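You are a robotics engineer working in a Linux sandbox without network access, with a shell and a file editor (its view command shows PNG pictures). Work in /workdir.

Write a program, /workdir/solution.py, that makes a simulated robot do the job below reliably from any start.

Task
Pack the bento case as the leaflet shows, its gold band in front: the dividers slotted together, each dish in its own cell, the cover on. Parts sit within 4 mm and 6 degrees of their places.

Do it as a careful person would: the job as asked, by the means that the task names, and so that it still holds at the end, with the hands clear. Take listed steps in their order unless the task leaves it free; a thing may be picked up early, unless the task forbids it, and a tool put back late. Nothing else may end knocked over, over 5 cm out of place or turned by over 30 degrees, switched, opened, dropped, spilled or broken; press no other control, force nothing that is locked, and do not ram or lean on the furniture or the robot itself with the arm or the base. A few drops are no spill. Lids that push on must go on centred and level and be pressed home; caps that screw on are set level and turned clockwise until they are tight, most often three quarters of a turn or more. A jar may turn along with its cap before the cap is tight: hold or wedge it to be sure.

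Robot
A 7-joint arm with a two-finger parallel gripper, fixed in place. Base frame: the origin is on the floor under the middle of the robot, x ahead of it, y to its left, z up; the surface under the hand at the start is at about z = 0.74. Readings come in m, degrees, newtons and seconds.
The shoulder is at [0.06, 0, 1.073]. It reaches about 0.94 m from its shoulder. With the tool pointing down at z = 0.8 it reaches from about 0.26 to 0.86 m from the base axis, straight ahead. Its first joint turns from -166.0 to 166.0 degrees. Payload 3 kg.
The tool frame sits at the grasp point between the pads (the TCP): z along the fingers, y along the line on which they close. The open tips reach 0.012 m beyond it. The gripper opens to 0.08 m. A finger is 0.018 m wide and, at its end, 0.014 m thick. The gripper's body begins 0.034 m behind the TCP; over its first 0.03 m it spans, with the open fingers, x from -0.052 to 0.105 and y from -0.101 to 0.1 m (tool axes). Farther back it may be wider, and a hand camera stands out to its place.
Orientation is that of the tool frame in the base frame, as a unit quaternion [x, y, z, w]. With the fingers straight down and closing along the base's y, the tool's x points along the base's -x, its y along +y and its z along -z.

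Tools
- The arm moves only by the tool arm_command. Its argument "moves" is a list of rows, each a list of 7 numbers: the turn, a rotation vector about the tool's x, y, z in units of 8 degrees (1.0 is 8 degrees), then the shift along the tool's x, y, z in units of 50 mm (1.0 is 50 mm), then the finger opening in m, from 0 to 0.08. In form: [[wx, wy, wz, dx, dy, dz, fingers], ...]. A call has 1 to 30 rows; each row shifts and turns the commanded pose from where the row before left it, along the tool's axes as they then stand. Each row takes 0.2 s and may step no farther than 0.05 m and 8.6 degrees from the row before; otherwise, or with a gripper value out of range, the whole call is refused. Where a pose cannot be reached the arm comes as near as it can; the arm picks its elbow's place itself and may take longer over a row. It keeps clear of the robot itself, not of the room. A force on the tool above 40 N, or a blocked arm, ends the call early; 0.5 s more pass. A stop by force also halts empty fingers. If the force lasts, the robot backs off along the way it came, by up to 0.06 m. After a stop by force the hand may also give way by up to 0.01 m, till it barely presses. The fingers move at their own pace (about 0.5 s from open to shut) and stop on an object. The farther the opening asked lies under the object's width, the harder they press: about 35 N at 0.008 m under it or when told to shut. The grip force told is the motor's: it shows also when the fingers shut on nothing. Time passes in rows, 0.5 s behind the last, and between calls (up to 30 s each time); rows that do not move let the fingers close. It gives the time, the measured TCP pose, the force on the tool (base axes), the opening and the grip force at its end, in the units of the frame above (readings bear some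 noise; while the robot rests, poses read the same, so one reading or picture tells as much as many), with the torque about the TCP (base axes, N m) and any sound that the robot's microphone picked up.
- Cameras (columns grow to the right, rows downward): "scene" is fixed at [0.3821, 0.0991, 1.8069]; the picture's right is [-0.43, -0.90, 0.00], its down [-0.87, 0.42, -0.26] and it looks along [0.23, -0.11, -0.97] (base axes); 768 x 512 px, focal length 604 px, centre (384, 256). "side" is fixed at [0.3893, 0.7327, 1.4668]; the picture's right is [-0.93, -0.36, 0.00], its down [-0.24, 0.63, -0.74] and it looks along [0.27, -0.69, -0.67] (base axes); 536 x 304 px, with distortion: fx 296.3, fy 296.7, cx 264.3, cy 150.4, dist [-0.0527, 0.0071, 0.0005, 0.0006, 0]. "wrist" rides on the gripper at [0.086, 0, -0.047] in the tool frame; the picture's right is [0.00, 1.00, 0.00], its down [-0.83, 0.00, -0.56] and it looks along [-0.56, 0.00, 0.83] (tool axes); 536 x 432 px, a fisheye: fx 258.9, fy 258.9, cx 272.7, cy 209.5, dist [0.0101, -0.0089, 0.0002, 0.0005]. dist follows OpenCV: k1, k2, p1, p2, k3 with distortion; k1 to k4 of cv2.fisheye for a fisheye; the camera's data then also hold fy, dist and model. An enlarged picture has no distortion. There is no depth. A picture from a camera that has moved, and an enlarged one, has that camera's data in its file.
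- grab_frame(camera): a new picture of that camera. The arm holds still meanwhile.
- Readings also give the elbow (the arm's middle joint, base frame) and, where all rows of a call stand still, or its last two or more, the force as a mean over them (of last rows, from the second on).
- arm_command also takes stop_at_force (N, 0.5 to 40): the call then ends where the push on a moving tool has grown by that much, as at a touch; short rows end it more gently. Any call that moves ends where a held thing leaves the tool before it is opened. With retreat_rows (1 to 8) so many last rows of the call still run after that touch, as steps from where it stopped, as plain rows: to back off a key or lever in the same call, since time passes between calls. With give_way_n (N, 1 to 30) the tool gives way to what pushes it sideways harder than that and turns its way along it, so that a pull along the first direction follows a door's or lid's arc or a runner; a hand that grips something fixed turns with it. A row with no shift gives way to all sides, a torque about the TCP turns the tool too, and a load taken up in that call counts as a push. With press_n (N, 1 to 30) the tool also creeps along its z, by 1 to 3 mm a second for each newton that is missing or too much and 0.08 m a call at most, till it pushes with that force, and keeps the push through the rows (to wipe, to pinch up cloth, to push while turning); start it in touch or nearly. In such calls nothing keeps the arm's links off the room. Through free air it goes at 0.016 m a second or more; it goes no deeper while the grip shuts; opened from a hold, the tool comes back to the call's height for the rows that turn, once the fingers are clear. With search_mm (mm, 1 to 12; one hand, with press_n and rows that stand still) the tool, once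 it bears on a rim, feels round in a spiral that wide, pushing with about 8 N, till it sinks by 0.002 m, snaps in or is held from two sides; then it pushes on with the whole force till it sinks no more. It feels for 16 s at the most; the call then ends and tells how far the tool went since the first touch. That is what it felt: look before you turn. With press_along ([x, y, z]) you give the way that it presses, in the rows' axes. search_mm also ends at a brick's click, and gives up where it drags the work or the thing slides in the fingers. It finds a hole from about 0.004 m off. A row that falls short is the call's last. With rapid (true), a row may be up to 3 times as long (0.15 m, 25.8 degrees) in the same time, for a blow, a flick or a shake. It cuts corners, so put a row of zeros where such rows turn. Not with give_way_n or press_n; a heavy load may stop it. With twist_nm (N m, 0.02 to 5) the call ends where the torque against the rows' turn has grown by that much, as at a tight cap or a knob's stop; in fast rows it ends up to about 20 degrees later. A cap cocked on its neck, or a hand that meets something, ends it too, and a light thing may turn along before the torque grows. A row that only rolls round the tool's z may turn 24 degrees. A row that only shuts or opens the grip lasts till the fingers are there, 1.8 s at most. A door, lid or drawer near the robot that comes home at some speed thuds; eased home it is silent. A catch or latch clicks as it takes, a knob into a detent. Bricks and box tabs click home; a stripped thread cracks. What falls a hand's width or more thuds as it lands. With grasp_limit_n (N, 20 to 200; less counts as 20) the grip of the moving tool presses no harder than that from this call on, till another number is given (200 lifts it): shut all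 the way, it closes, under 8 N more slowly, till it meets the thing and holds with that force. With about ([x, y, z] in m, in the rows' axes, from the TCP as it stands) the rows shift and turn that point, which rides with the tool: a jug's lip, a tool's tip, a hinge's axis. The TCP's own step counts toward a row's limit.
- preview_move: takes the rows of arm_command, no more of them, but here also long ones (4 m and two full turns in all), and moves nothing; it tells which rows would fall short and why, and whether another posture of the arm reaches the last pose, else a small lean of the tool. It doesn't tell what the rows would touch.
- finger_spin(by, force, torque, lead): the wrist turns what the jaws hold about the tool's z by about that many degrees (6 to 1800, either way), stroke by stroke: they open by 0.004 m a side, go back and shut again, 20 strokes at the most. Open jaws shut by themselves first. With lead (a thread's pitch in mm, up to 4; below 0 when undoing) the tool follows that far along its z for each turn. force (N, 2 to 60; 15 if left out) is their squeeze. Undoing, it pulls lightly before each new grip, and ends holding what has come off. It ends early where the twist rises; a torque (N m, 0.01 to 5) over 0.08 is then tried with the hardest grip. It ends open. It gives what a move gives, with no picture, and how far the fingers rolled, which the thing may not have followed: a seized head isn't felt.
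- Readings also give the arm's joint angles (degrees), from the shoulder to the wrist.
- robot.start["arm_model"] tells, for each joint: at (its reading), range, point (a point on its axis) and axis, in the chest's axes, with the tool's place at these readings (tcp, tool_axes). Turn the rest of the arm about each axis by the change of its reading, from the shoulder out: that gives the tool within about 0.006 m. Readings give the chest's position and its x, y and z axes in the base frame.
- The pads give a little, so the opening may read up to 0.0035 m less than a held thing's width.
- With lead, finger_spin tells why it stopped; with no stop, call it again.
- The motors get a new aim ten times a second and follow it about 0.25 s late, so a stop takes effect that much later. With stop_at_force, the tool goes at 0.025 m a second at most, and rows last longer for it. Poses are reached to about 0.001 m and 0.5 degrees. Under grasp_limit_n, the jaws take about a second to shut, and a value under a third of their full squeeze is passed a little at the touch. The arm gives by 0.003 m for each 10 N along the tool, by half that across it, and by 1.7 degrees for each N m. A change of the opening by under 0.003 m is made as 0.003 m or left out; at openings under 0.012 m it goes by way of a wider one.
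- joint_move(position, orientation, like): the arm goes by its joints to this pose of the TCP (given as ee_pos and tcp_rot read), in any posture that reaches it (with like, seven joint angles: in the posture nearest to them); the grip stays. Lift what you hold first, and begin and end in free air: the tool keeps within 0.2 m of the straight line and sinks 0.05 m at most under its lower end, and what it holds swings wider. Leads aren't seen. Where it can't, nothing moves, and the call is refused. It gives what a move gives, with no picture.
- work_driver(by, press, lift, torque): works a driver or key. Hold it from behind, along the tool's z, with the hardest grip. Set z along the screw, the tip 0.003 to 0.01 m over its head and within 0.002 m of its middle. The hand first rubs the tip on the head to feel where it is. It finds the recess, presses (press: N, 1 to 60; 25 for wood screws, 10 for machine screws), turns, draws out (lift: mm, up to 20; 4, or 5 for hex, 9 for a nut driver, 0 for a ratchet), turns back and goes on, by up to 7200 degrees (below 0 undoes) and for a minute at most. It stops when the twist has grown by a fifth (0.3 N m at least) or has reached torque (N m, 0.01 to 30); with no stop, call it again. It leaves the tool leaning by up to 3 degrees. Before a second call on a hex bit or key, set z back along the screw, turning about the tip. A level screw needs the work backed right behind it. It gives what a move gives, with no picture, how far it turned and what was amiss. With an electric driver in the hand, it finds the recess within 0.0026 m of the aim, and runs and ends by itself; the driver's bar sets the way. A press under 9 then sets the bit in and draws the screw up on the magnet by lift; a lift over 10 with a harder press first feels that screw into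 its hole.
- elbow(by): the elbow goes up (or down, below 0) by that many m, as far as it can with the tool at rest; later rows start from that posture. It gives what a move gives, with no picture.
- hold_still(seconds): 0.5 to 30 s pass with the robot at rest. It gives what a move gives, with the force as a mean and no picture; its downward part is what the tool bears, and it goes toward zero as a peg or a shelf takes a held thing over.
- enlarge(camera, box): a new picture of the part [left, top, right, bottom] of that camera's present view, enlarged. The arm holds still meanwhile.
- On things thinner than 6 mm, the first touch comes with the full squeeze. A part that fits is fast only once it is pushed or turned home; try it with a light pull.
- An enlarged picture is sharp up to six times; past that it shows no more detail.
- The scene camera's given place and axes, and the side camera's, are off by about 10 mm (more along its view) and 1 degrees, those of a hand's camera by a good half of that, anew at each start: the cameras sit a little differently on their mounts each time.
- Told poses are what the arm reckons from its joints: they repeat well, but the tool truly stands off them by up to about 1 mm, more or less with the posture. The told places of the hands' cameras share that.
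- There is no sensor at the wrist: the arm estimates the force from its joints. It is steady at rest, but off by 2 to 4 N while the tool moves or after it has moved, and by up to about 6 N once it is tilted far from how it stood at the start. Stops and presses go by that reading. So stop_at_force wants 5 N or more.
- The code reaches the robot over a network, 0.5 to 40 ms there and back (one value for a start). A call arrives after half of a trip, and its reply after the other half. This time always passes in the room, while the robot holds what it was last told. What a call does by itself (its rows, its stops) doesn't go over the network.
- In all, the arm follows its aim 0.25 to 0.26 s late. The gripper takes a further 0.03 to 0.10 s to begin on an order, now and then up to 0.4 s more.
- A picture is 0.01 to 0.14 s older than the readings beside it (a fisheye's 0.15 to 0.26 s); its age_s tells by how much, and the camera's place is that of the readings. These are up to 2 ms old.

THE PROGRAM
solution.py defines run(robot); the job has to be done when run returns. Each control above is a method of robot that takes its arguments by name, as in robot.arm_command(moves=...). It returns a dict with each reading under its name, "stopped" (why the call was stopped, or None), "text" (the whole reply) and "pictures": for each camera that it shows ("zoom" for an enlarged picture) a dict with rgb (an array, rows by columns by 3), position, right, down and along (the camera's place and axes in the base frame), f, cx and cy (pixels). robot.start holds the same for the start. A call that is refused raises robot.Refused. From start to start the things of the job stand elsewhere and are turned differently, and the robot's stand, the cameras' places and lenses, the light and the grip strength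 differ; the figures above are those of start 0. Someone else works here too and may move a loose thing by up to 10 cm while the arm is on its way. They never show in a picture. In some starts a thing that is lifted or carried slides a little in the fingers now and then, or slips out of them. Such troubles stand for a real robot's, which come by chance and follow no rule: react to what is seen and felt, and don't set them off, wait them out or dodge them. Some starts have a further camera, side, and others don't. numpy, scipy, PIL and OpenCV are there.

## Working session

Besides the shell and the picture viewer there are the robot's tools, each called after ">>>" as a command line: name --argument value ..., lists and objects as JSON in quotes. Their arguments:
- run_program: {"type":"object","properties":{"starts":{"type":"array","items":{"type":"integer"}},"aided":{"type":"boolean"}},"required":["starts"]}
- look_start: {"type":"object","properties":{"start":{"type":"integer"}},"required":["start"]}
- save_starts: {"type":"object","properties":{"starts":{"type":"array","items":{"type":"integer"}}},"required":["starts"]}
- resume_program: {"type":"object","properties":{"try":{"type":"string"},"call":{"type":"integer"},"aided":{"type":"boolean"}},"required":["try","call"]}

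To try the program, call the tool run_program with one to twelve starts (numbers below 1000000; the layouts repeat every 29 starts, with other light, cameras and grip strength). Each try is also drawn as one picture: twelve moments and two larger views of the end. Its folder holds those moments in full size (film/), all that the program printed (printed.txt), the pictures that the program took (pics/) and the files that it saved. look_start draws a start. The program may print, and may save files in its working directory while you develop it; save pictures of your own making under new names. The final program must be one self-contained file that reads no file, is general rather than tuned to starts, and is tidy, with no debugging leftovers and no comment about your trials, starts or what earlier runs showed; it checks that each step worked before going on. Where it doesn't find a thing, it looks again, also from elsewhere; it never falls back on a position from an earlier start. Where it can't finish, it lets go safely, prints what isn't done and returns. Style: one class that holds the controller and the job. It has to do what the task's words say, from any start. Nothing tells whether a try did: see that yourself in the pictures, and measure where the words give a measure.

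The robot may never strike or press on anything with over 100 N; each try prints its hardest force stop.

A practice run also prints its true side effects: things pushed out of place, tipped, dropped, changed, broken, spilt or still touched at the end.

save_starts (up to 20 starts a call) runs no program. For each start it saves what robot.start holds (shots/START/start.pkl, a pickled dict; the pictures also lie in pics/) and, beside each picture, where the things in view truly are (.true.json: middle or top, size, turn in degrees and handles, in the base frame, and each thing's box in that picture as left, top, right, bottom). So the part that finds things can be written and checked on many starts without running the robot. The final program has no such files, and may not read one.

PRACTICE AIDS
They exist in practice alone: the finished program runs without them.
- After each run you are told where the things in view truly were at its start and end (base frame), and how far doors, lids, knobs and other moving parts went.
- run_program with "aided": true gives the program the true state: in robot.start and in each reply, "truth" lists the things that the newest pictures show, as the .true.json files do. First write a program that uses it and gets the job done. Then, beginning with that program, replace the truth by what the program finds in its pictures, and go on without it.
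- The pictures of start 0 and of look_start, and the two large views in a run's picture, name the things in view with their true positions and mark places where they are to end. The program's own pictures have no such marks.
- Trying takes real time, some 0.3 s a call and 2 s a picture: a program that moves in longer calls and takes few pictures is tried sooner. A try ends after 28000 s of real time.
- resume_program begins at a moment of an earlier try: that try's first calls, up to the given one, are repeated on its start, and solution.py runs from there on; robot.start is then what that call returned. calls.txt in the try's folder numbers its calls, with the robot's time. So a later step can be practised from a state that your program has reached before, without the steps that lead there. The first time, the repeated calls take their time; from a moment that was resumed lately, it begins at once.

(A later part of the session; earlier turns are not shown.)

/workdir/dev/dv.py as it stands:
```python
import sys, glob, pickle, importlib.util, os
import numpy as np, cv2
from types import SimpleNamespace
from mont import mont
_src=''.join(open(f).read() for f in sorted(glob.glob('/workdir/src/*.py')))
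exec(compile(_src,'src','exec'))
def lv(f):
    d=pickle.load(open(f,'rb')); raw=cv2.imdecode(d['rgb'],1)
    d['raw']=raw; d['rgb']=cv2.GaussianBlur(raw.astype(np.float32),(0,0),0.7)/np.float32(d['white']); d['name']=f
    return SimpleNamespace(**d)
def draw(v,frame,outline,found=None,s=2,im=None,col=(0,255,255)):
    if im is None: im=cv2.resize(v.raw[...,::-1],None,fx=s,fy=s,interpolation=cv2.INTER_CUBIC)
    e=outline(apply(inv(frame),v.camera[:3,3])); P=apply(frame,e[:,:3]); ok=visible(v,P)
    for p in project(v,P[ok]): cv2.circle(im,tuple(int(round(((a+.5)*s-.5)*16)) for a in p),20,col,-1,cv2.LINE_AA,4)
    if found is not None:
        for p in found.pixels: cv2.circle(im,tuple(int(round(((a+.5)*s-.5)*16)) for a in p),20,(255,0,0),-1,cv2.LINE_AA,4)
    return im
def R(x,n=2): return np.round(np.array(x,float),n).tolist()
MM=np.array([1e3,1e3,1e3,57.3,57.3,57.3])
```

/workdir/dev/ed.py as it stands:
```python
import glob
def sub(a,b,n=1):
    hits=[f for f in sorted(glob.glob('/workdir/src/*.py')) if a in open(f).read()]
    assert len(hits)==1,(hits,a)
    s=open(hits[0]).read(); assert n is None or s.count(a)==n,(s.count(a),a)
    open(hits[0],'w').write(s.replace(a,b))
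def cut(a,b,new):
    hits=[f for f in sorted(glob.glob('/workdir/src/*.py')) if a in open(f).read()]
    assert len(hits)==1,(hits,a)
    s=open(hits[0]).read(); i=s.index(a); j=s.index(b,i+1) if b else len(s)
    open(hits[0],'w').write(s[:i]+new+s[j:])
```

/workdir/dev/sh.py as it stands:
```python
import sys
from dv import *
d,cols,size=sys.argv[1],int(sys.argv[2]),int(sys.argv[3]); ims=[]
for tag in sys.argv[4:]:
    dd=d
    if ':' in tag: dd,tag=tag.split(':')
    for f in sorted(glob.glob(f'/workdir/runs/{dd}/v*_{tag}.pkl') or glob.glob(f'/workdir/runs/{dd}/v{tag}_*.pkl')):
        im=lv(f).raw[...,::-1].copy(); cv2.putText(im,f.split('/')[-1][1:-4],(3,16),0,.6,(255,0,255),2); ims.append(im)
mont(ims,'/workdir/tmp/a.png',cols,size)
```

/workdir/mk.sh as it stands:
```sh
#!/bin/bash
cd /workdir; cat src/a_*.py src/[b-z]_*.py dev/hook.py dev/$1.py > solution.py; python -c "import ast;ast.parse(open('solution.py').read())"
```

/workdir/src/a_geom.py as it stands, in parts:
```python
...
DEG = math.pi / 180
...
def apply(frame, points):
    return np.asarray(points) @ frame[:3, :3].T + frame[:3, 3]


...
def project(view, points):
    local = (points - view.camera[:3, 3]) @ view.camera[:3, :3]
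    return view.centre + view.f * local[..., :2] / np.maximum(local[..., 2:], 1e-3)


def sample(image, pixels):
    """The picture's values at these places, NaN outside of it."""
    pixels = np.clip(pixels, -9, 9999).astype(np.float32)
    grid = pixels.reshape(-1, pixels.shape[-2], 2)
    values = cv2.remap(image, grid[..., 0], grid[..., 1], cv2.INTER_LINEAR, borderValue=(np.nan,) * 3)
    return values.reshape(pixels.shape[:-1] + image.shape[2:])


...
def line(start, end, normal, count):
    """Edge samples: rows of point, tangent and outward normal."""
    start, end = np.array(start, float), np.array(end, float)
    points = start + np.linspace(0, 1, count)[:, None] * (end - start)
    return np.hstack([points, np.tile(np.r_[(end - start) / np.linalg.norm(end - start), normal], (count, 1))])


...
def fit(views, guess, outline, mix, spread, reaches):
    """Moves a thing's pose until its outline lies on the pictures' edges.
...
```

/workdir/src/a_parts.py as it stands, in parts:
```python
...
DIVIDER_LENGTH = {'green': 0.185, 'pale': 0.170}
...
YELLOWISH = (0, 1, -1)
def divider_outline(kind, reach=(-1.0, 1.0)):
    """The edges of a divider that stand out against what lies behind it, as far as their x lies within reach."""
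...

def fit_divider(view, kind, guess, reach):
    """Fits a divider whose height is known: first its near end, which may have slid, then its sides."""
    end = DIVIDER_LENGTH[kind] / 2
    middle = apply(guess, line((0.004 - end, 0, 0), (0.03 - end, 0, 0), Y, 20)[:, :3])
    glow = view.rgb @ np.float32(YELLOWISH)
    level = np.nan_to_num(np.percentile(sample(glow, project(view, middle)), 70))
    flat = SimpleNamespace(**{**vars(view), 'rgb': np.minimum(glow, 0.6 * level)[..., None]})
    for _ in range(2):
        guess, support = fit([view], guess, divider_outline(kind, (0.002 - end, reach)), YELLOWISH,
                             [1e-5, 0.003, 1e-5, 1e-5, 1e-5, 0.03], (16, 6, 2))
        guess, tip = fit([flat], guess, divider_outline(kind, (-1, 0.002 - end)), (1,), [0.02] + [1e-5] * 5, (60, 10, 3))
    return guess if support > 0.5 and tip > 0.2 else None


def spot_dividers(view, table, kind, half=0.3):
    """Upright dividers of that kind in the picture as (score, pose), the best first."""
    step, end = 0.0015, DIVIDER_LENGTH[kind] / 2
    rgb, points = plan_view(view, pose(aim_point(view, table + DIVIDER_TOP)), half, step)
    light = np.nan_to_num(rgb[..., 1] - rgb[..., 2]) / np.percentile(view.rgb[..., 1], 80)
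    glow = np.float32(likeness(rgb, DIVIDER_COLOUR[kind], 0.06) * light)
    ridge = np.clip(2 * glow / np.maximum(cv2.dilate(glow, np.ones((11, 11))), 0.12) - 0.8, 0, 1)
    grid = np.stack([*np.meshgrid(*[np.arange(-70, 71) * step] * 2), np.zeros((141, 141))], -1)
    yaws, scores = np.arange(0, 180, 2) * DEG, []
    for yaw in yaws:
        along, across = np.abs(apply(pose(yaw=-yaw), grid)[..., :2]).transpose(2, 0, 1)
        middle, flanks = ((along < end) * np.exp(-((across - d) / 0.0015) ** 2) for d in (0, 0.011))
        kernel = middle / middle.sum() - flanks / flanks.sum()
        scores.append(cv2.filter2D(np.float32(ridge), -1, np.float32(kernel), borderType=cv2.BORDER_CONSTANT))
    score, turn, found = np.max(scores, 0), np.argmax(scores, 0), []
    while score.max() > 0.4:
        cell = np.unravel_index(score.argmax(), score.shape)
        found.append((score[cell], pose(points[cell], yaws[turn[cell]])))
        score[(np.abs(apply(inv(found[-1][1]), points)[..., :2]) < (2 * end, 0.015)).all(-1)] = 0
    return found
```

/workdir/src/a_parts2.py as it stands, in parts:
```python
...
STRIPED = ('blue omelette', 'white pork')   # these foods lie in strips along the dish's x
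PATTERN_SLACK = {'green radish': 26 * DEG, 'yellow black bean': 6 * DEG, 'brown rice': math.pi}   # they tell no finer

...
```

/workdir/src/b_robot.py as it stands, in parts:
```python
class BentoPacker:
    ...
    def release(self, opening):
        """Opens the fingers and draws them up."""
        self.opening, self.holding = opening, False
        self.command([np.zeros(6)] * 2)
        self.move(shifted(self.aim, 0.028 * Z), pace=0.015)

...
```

View /workdir/tmp/a.png

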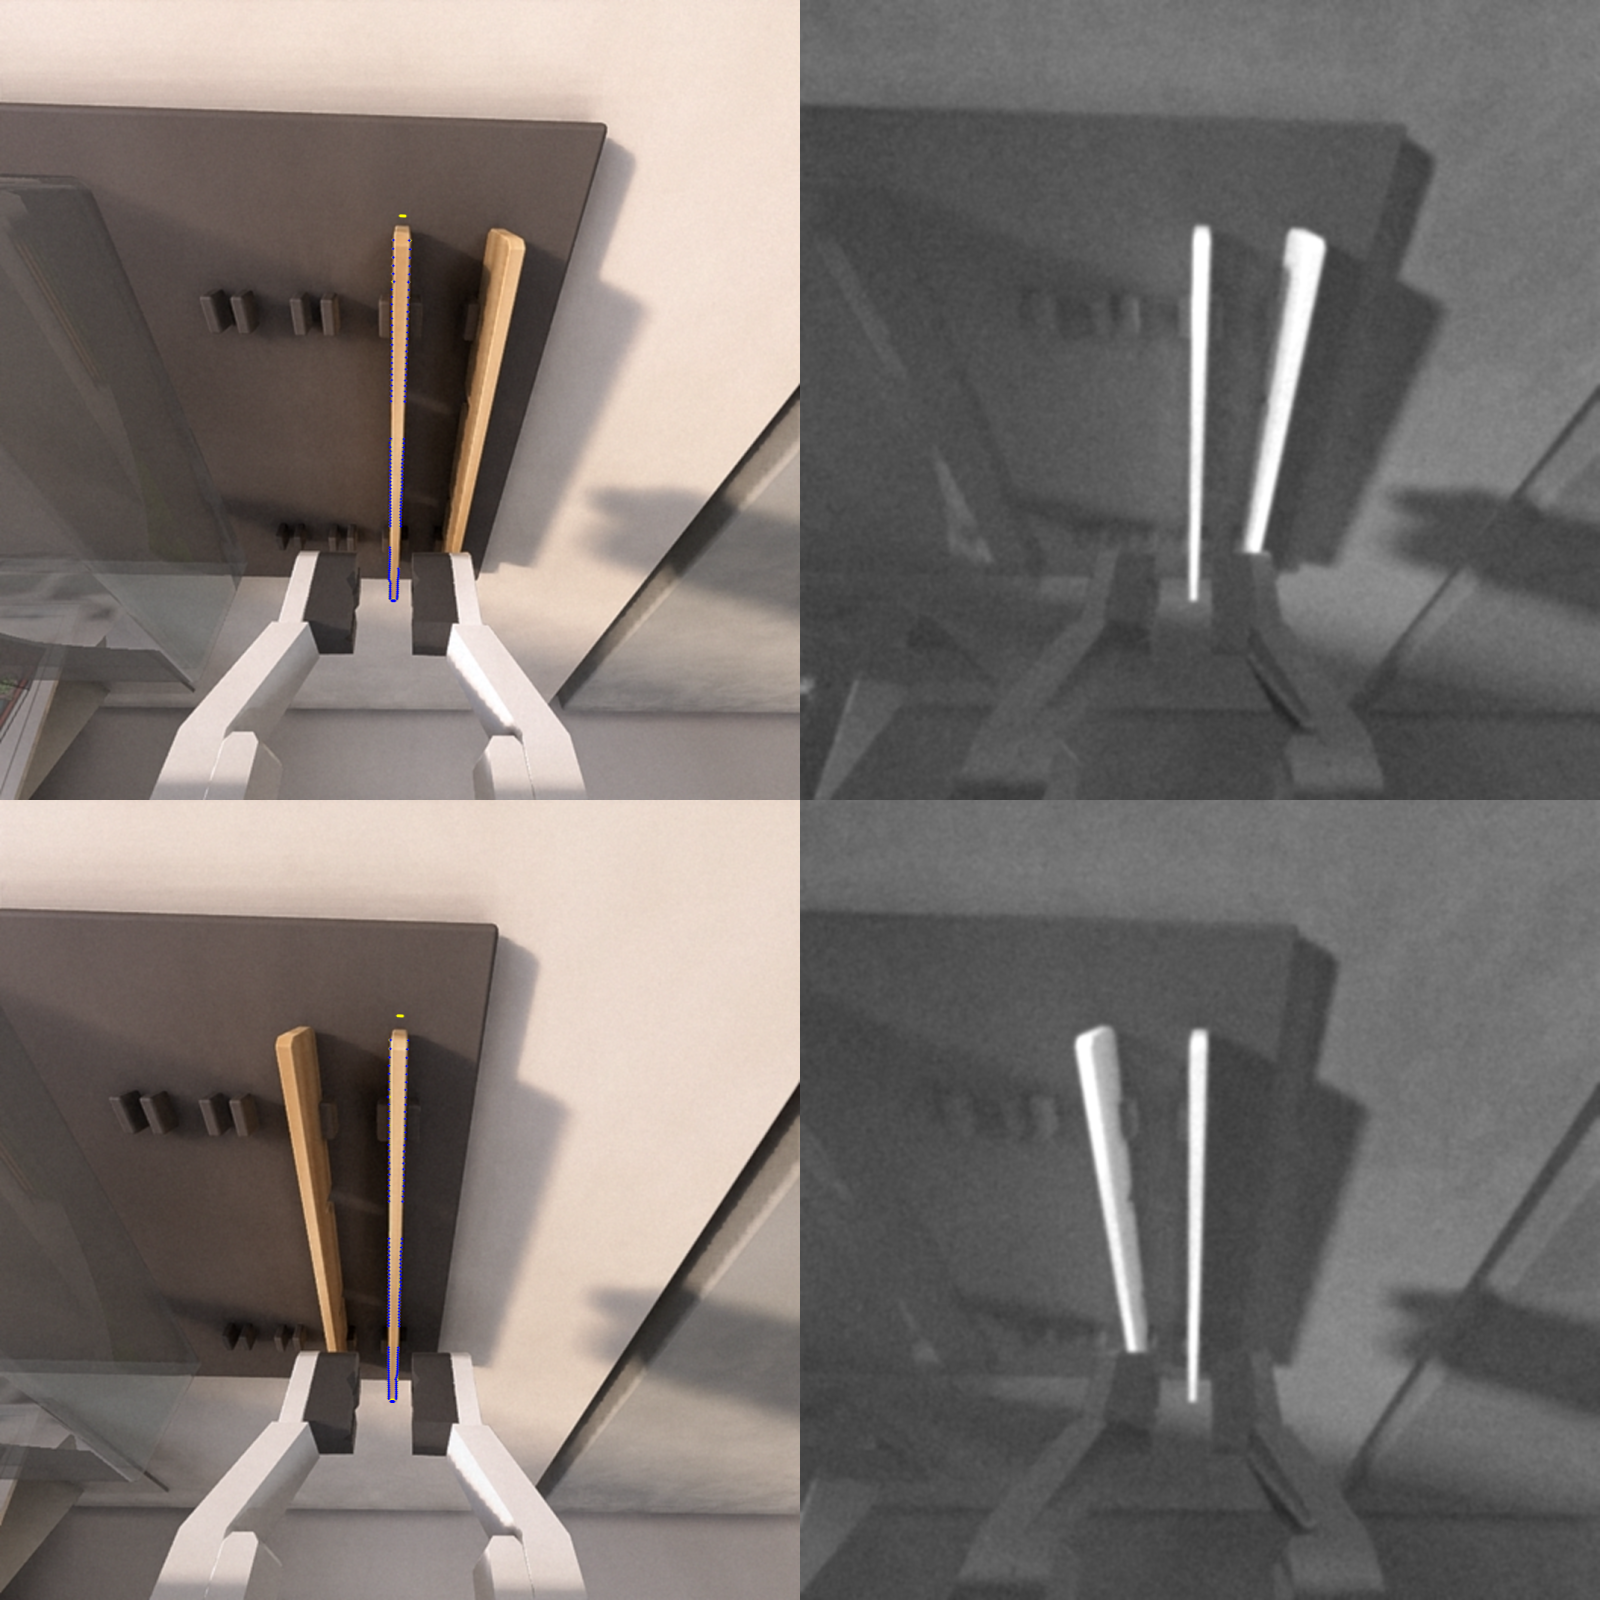

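```bash
cd /workdir/dev; cat > e.py <<'E'
from ed import *
cut("def fit_divider(view","def spot_dividers",'''def fit_divider(view, kind, guess, reach):
    """Fits a divider whose height is known: its sides as far as reach, and its near end, which may have slid."""
    end, glow = DIVIDER_LENGTH[kind] / 2, view.rgb @ np.float32(YELLOWISH)
    for _ in range(2):
        guess, support = fit([view], guess, divider_outline(kind, (0.002 - end, reach)), YELLOWISH,
                             [1e-5, 0.003, 1e-5, 1e-5, 1e-5, 0.03], (16, 6, 2))
        middle = apply(guess, line((0.004 - end, 0, 0), (0.03 - end, 0, 0), Y, 20)[:, :3])
        level = np.nan_to_num(np.percentile(sample(glow, project(view, middle)), 70))
        flat = SimpleNamespace(**{**vars(view), 'rgb': np.minimum(glow, 0.6 * level)[..., None]})
        guess, tip = fit([flat], guess, divider_outline(kind, (-1, 0.002 - end)), (1,), [0.02] + [1e-5] * 5, (60, 10, 3))
    return guess if support > 0.5 and tip > 0.2 else None


''')
E
python e.py; cd ..; grep -n "~" runs/029_start112/log.txt | head; sed -n 1,400p runs/029_start112/log.txt | grep -E "grip |SYNC|took" | cut -c1-170; cd dev; ls ../runs/029_start112 | tail -14; python sh.py 029_start112 4 400 teal
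```

```text
[107] SYNC [35.4, 25.5, 1.8, 111.5, -1.2, 43.3, -102.7]
[198] grip purple knotweed 1.0 -18.84 -0.0 0.0
[203] took [2.38, 0.31, 0.5, 0.09, -0.4, -0.05] [36.7, 44.0, -16.3, 101.1, 18.3, 37.4, 7.6]
[222] grip green radish 1.0 -13.6 -0.0 0.0
[227] took [2.7, -0.03, 1.3, -0.07, -0.25, -0.11] [30.9, 49.3, -18.1, 91.3, 19.9, 42.6, 2.3]
[244] grip brown rice 1.0 -21.9 -0.0 0.0
[250] took [2.61, -0.21, 1.4, 0.17, -0.16, 0.12] [36.6, 54.5, -16.8, 80.8, 18.5, 47.2, 11.9]
[269] grip pink soy bean 1.0 -7.5 -0.0 0.0
[274] took [2.13, 0.57, 1.7, 0.0, -0.16, 0.16] [23.4, 56.3, -17.8, 77.8, 19.5, 48.9, -2.5]
[293] grip orange plum 1.0 -17.35 -0.0 120.0
[298] took [-2.29, -0.58, 2.3, 0.0, -0.0, 0.12] [28.0, 61.2, -17.2, 67.9, 18.8, 53.6, 8.7]
[316] grip orange plum 1.0 -23.14 -0.0 0.0
[326] took [1.82, -0.28, 1.7, 0.08, 0.08, 0.1] [43.4, 37.4, -12.5, 111.0, 14.0, 33.0, 13.6]
[343] grip blue omelette 1.0 -10.8 -3.0 0.0
[348] took [1.29, -0.22, 2.8, 0.03, 0.05, -0.13] [20.3, 68.4, -13.2, 53.8, 14.1, 56.2, 5.8]
[369] grip yellow black bean 1.0 61.38 -6.0 0.0
[374] took [1.79, 0.2, 2.4, 0.12, -0.12, 0.0] [22.3, 67.9, 4.2, 53.6, 1.6, 55.7, -64.2]
[394] grip white pork 1.0 -18.61 -12.0 0.0
[400] took [2.18, -0.28, 3.0, -0.08, -0.01, -0.13] [28.3, 71.1, -14.0, 51.2, 11.5, 47.6, 16.2]
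[414] grip white pork 1.0 -24.36 -0.0 0.0
[420] took [1.89, -0.14, 2.1, -0.01, -0.32, 0.06] [45.1, 43.8, -13.6, 98.9, 14.4, 39.0, 15.4]
[441] grip teal carrot 0.0 164.26 27.0 0.0
[450] grip teal carrot 0.0 163.99 27.0 0.0
[459] grip teal carrot 0.0 164.07 27.0 0.0
[469] grip teal carrot 0.0 164.05 27.0 0.0
[478] grip teal carrot 0.0 163.81 27.0 0.0
[484] took [1.71, -0.07, 4.1, -0.13, -0.23, 0.06] [13.0, 72.5, 5.5, 52.3, -23.6, 30.7, -148.4]
[496] grip teal carrot 1.0 -16.27 -0.0 0.0
[510] grip teal carrot 1.0 -15.35 -0.0 0.0
[519] grip teal carrot 1.0 -15.68 -0.0 0.0
[529] grip teal carrot 1.0 -15.29 -0.0 0.0
v058_white.pkl
v059_white.pkl
v060_white.pkl
v061_white.pkl
v062_teal.pkl
v063_teal.pkl
v064_teal.pkl
v065_teal.pkl
v066_teal.pkl
v067_teal.pkl
v068_teal.pkl
v069_teal.pkl
v070_teal.pkl
v071_end.pkl
```

View /workdir/tmp/a.png

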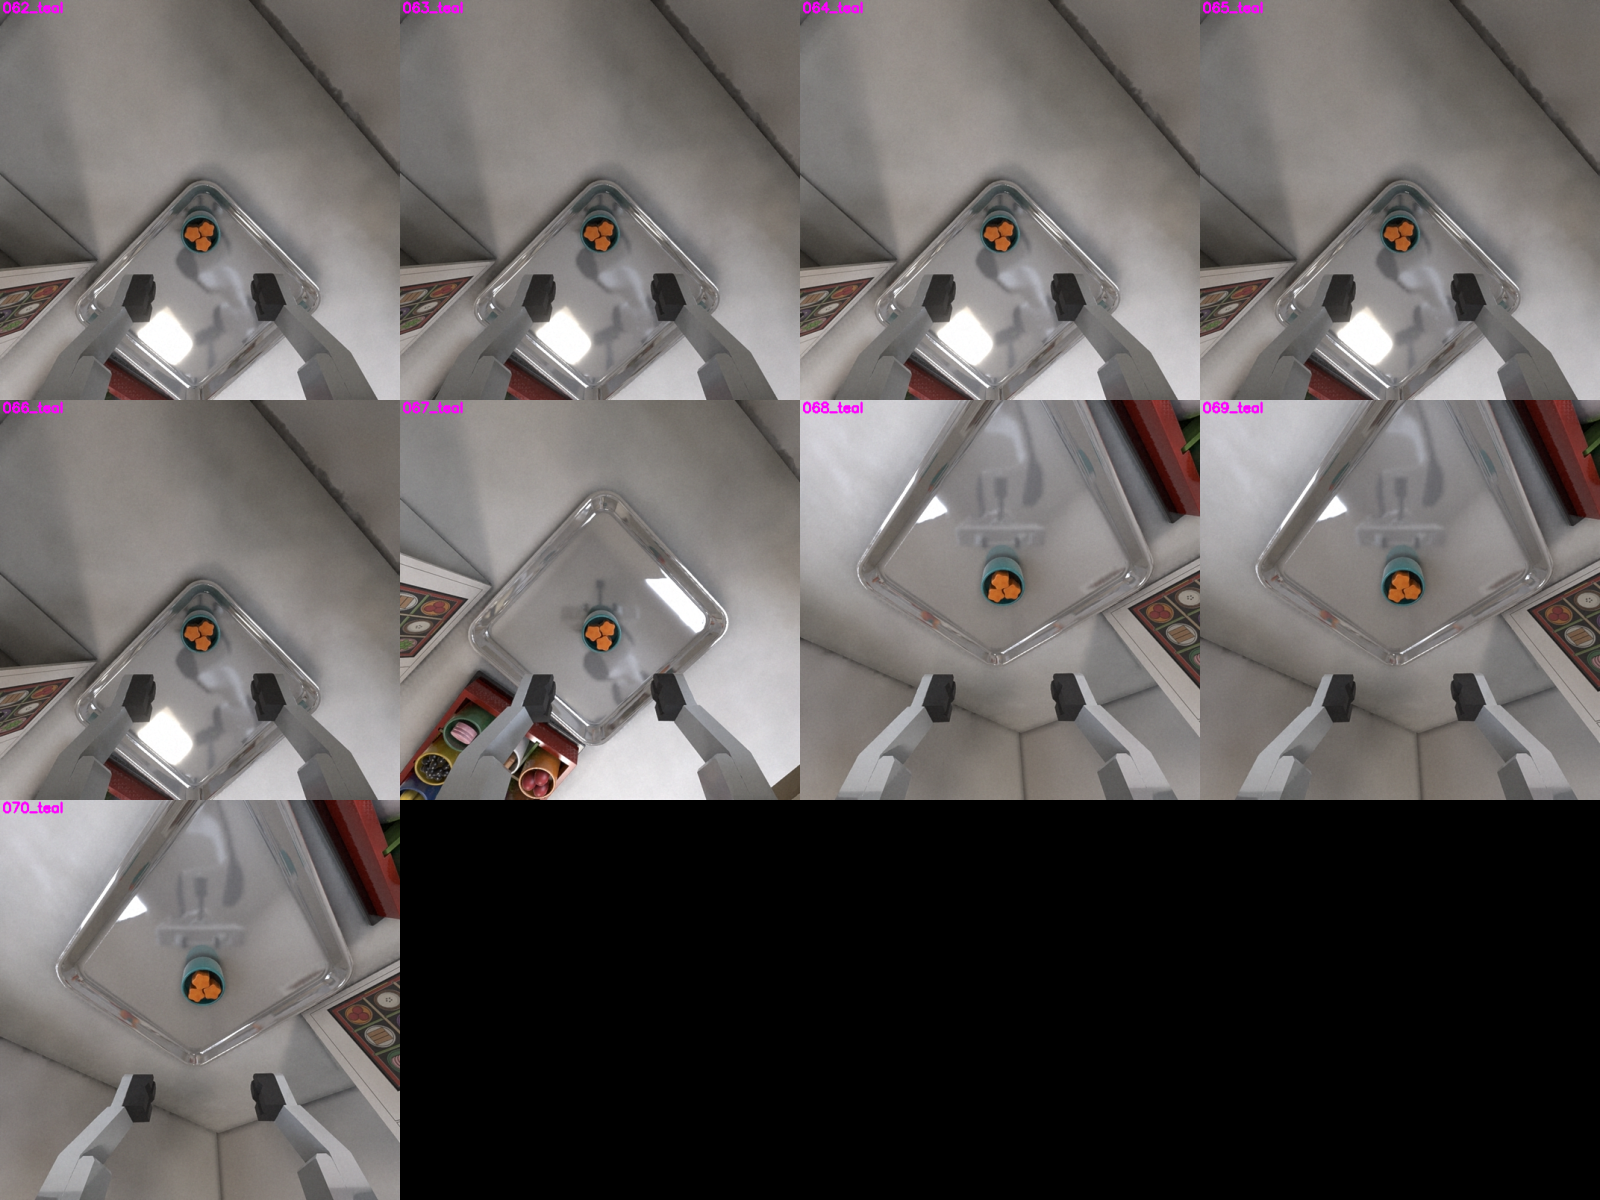

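```bash
cd /workdir; grep -n -i -E "yellow|dishes|AMISS" runs/029_start105/log.txt | cut -c1-170; cd dev; cat t6.py; python t6.py 029_start105 "yellow black bean dish" | tail -30; python sh.py 029_start105 3 520 tray yellow all
```

```text
42:[212] dishes 9.0 -95.58
97:[358] sight yellow black bean [-1.71, 1.26, 14.9]
98:[358] grip yellow black bean 1.0 24.89 -0.0 -45.0
104:[378] sight yellow black bean [0.6303, 0.2864, 0.0003]
105:[378] PACKED yellow black bean [0.8567, 0.1269, 0.0]
125:[432] AMISS []
141:TRUE yellow black bean dish [ 1.  1. -2.] 30.0 0
from dv import *
last={}
for f in sorted(glob.glob(f'/workdir/runs/{sys.argv[1]}/v*.pkl')):
    v=lv(f)
    for t in v.truth or []:
        if not any(k in t['name'] for k in sys.argv[2:]): continue
        k=(t['centre'],t['yaw'],t['tilt'])
        if last.get(t['name'])!=k: print(f.split('/')[-1],R(v.clock,0),t['name'],k)
        last[t['name']]=k
v001_cal.pkl 0.0 yellow black bean dish ([0.749, -0.224, 0.764], -95.0, 0)
v054_yellow.pkl 369.0 yellow black bean dish ([0.691, -0.017, 0.873], -62.0, 0)
v055_yellow.pkl 378.0 yellow black bean dish ([0.691, -0.016, 0.77], -62.0, 0)
```

View /workdir/tmp/a.png

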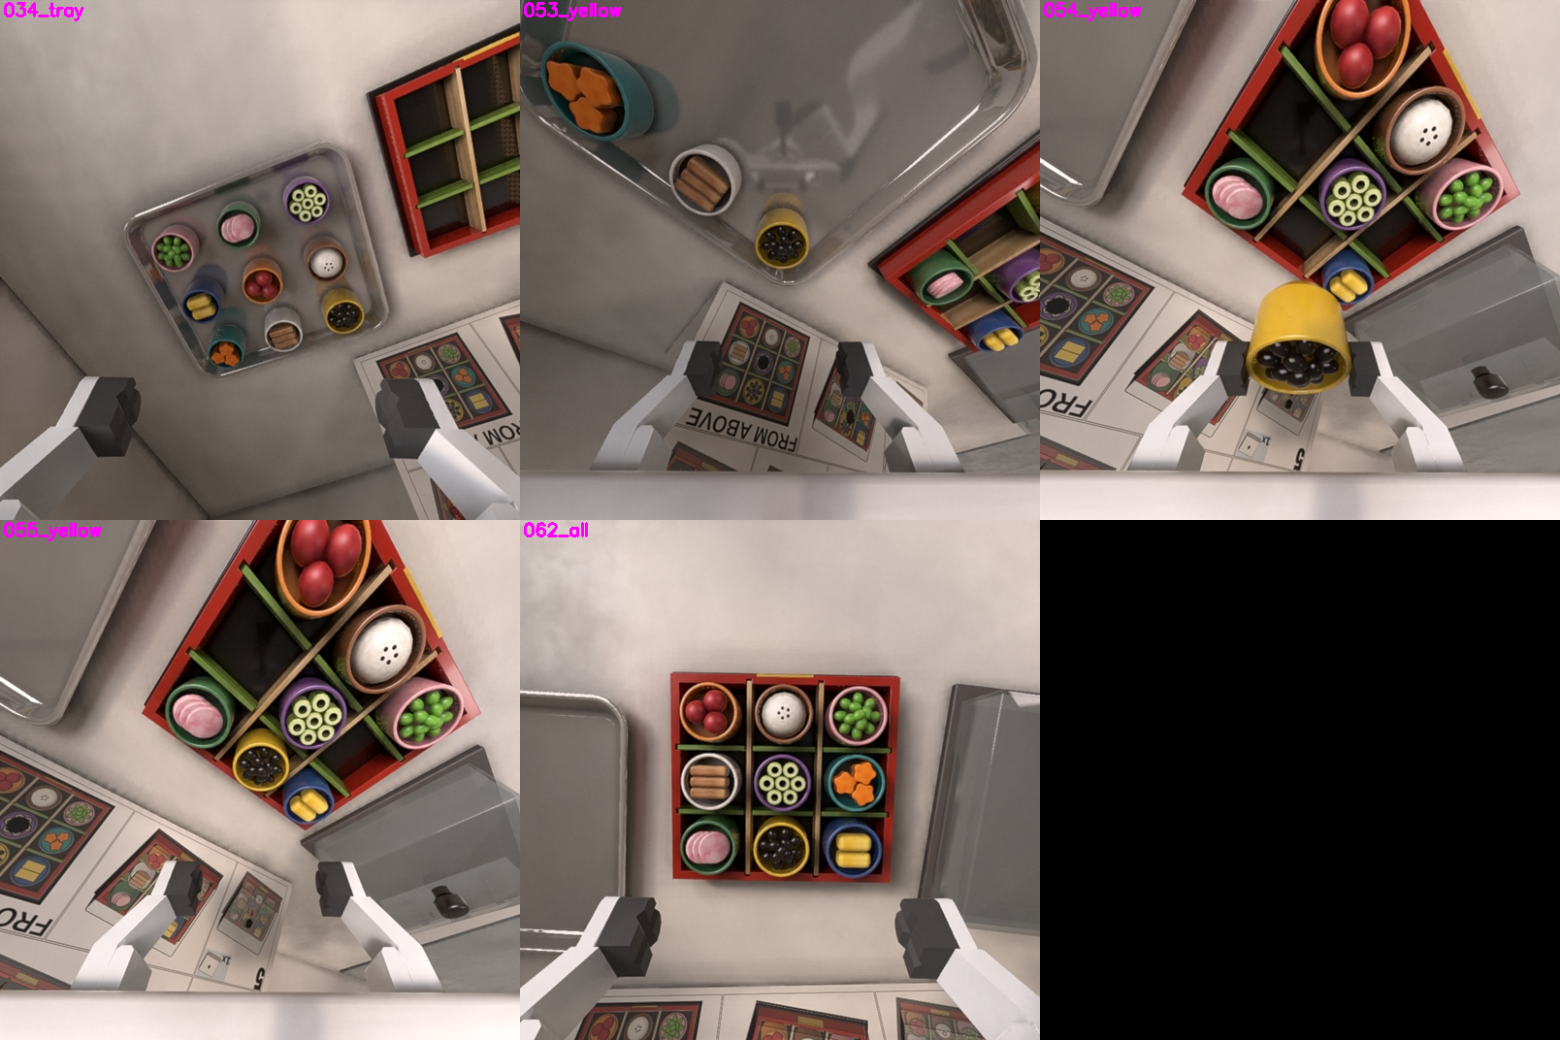

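```bash
cd /workdir/dev; cat > e.py <<'E'
from ed import *
sub("'yellow black bean': 6 * DEG,","'yellow black bean': math.pi,")
sub('''        self.opening, self.holding = opening, False
        self.command''','''        self.opening, self.holding, self.aim_is_rough = opening, False, True
        self.command''')
E
python e.py; cd ..; ./mk.sh full
```

```text
(no output)
```

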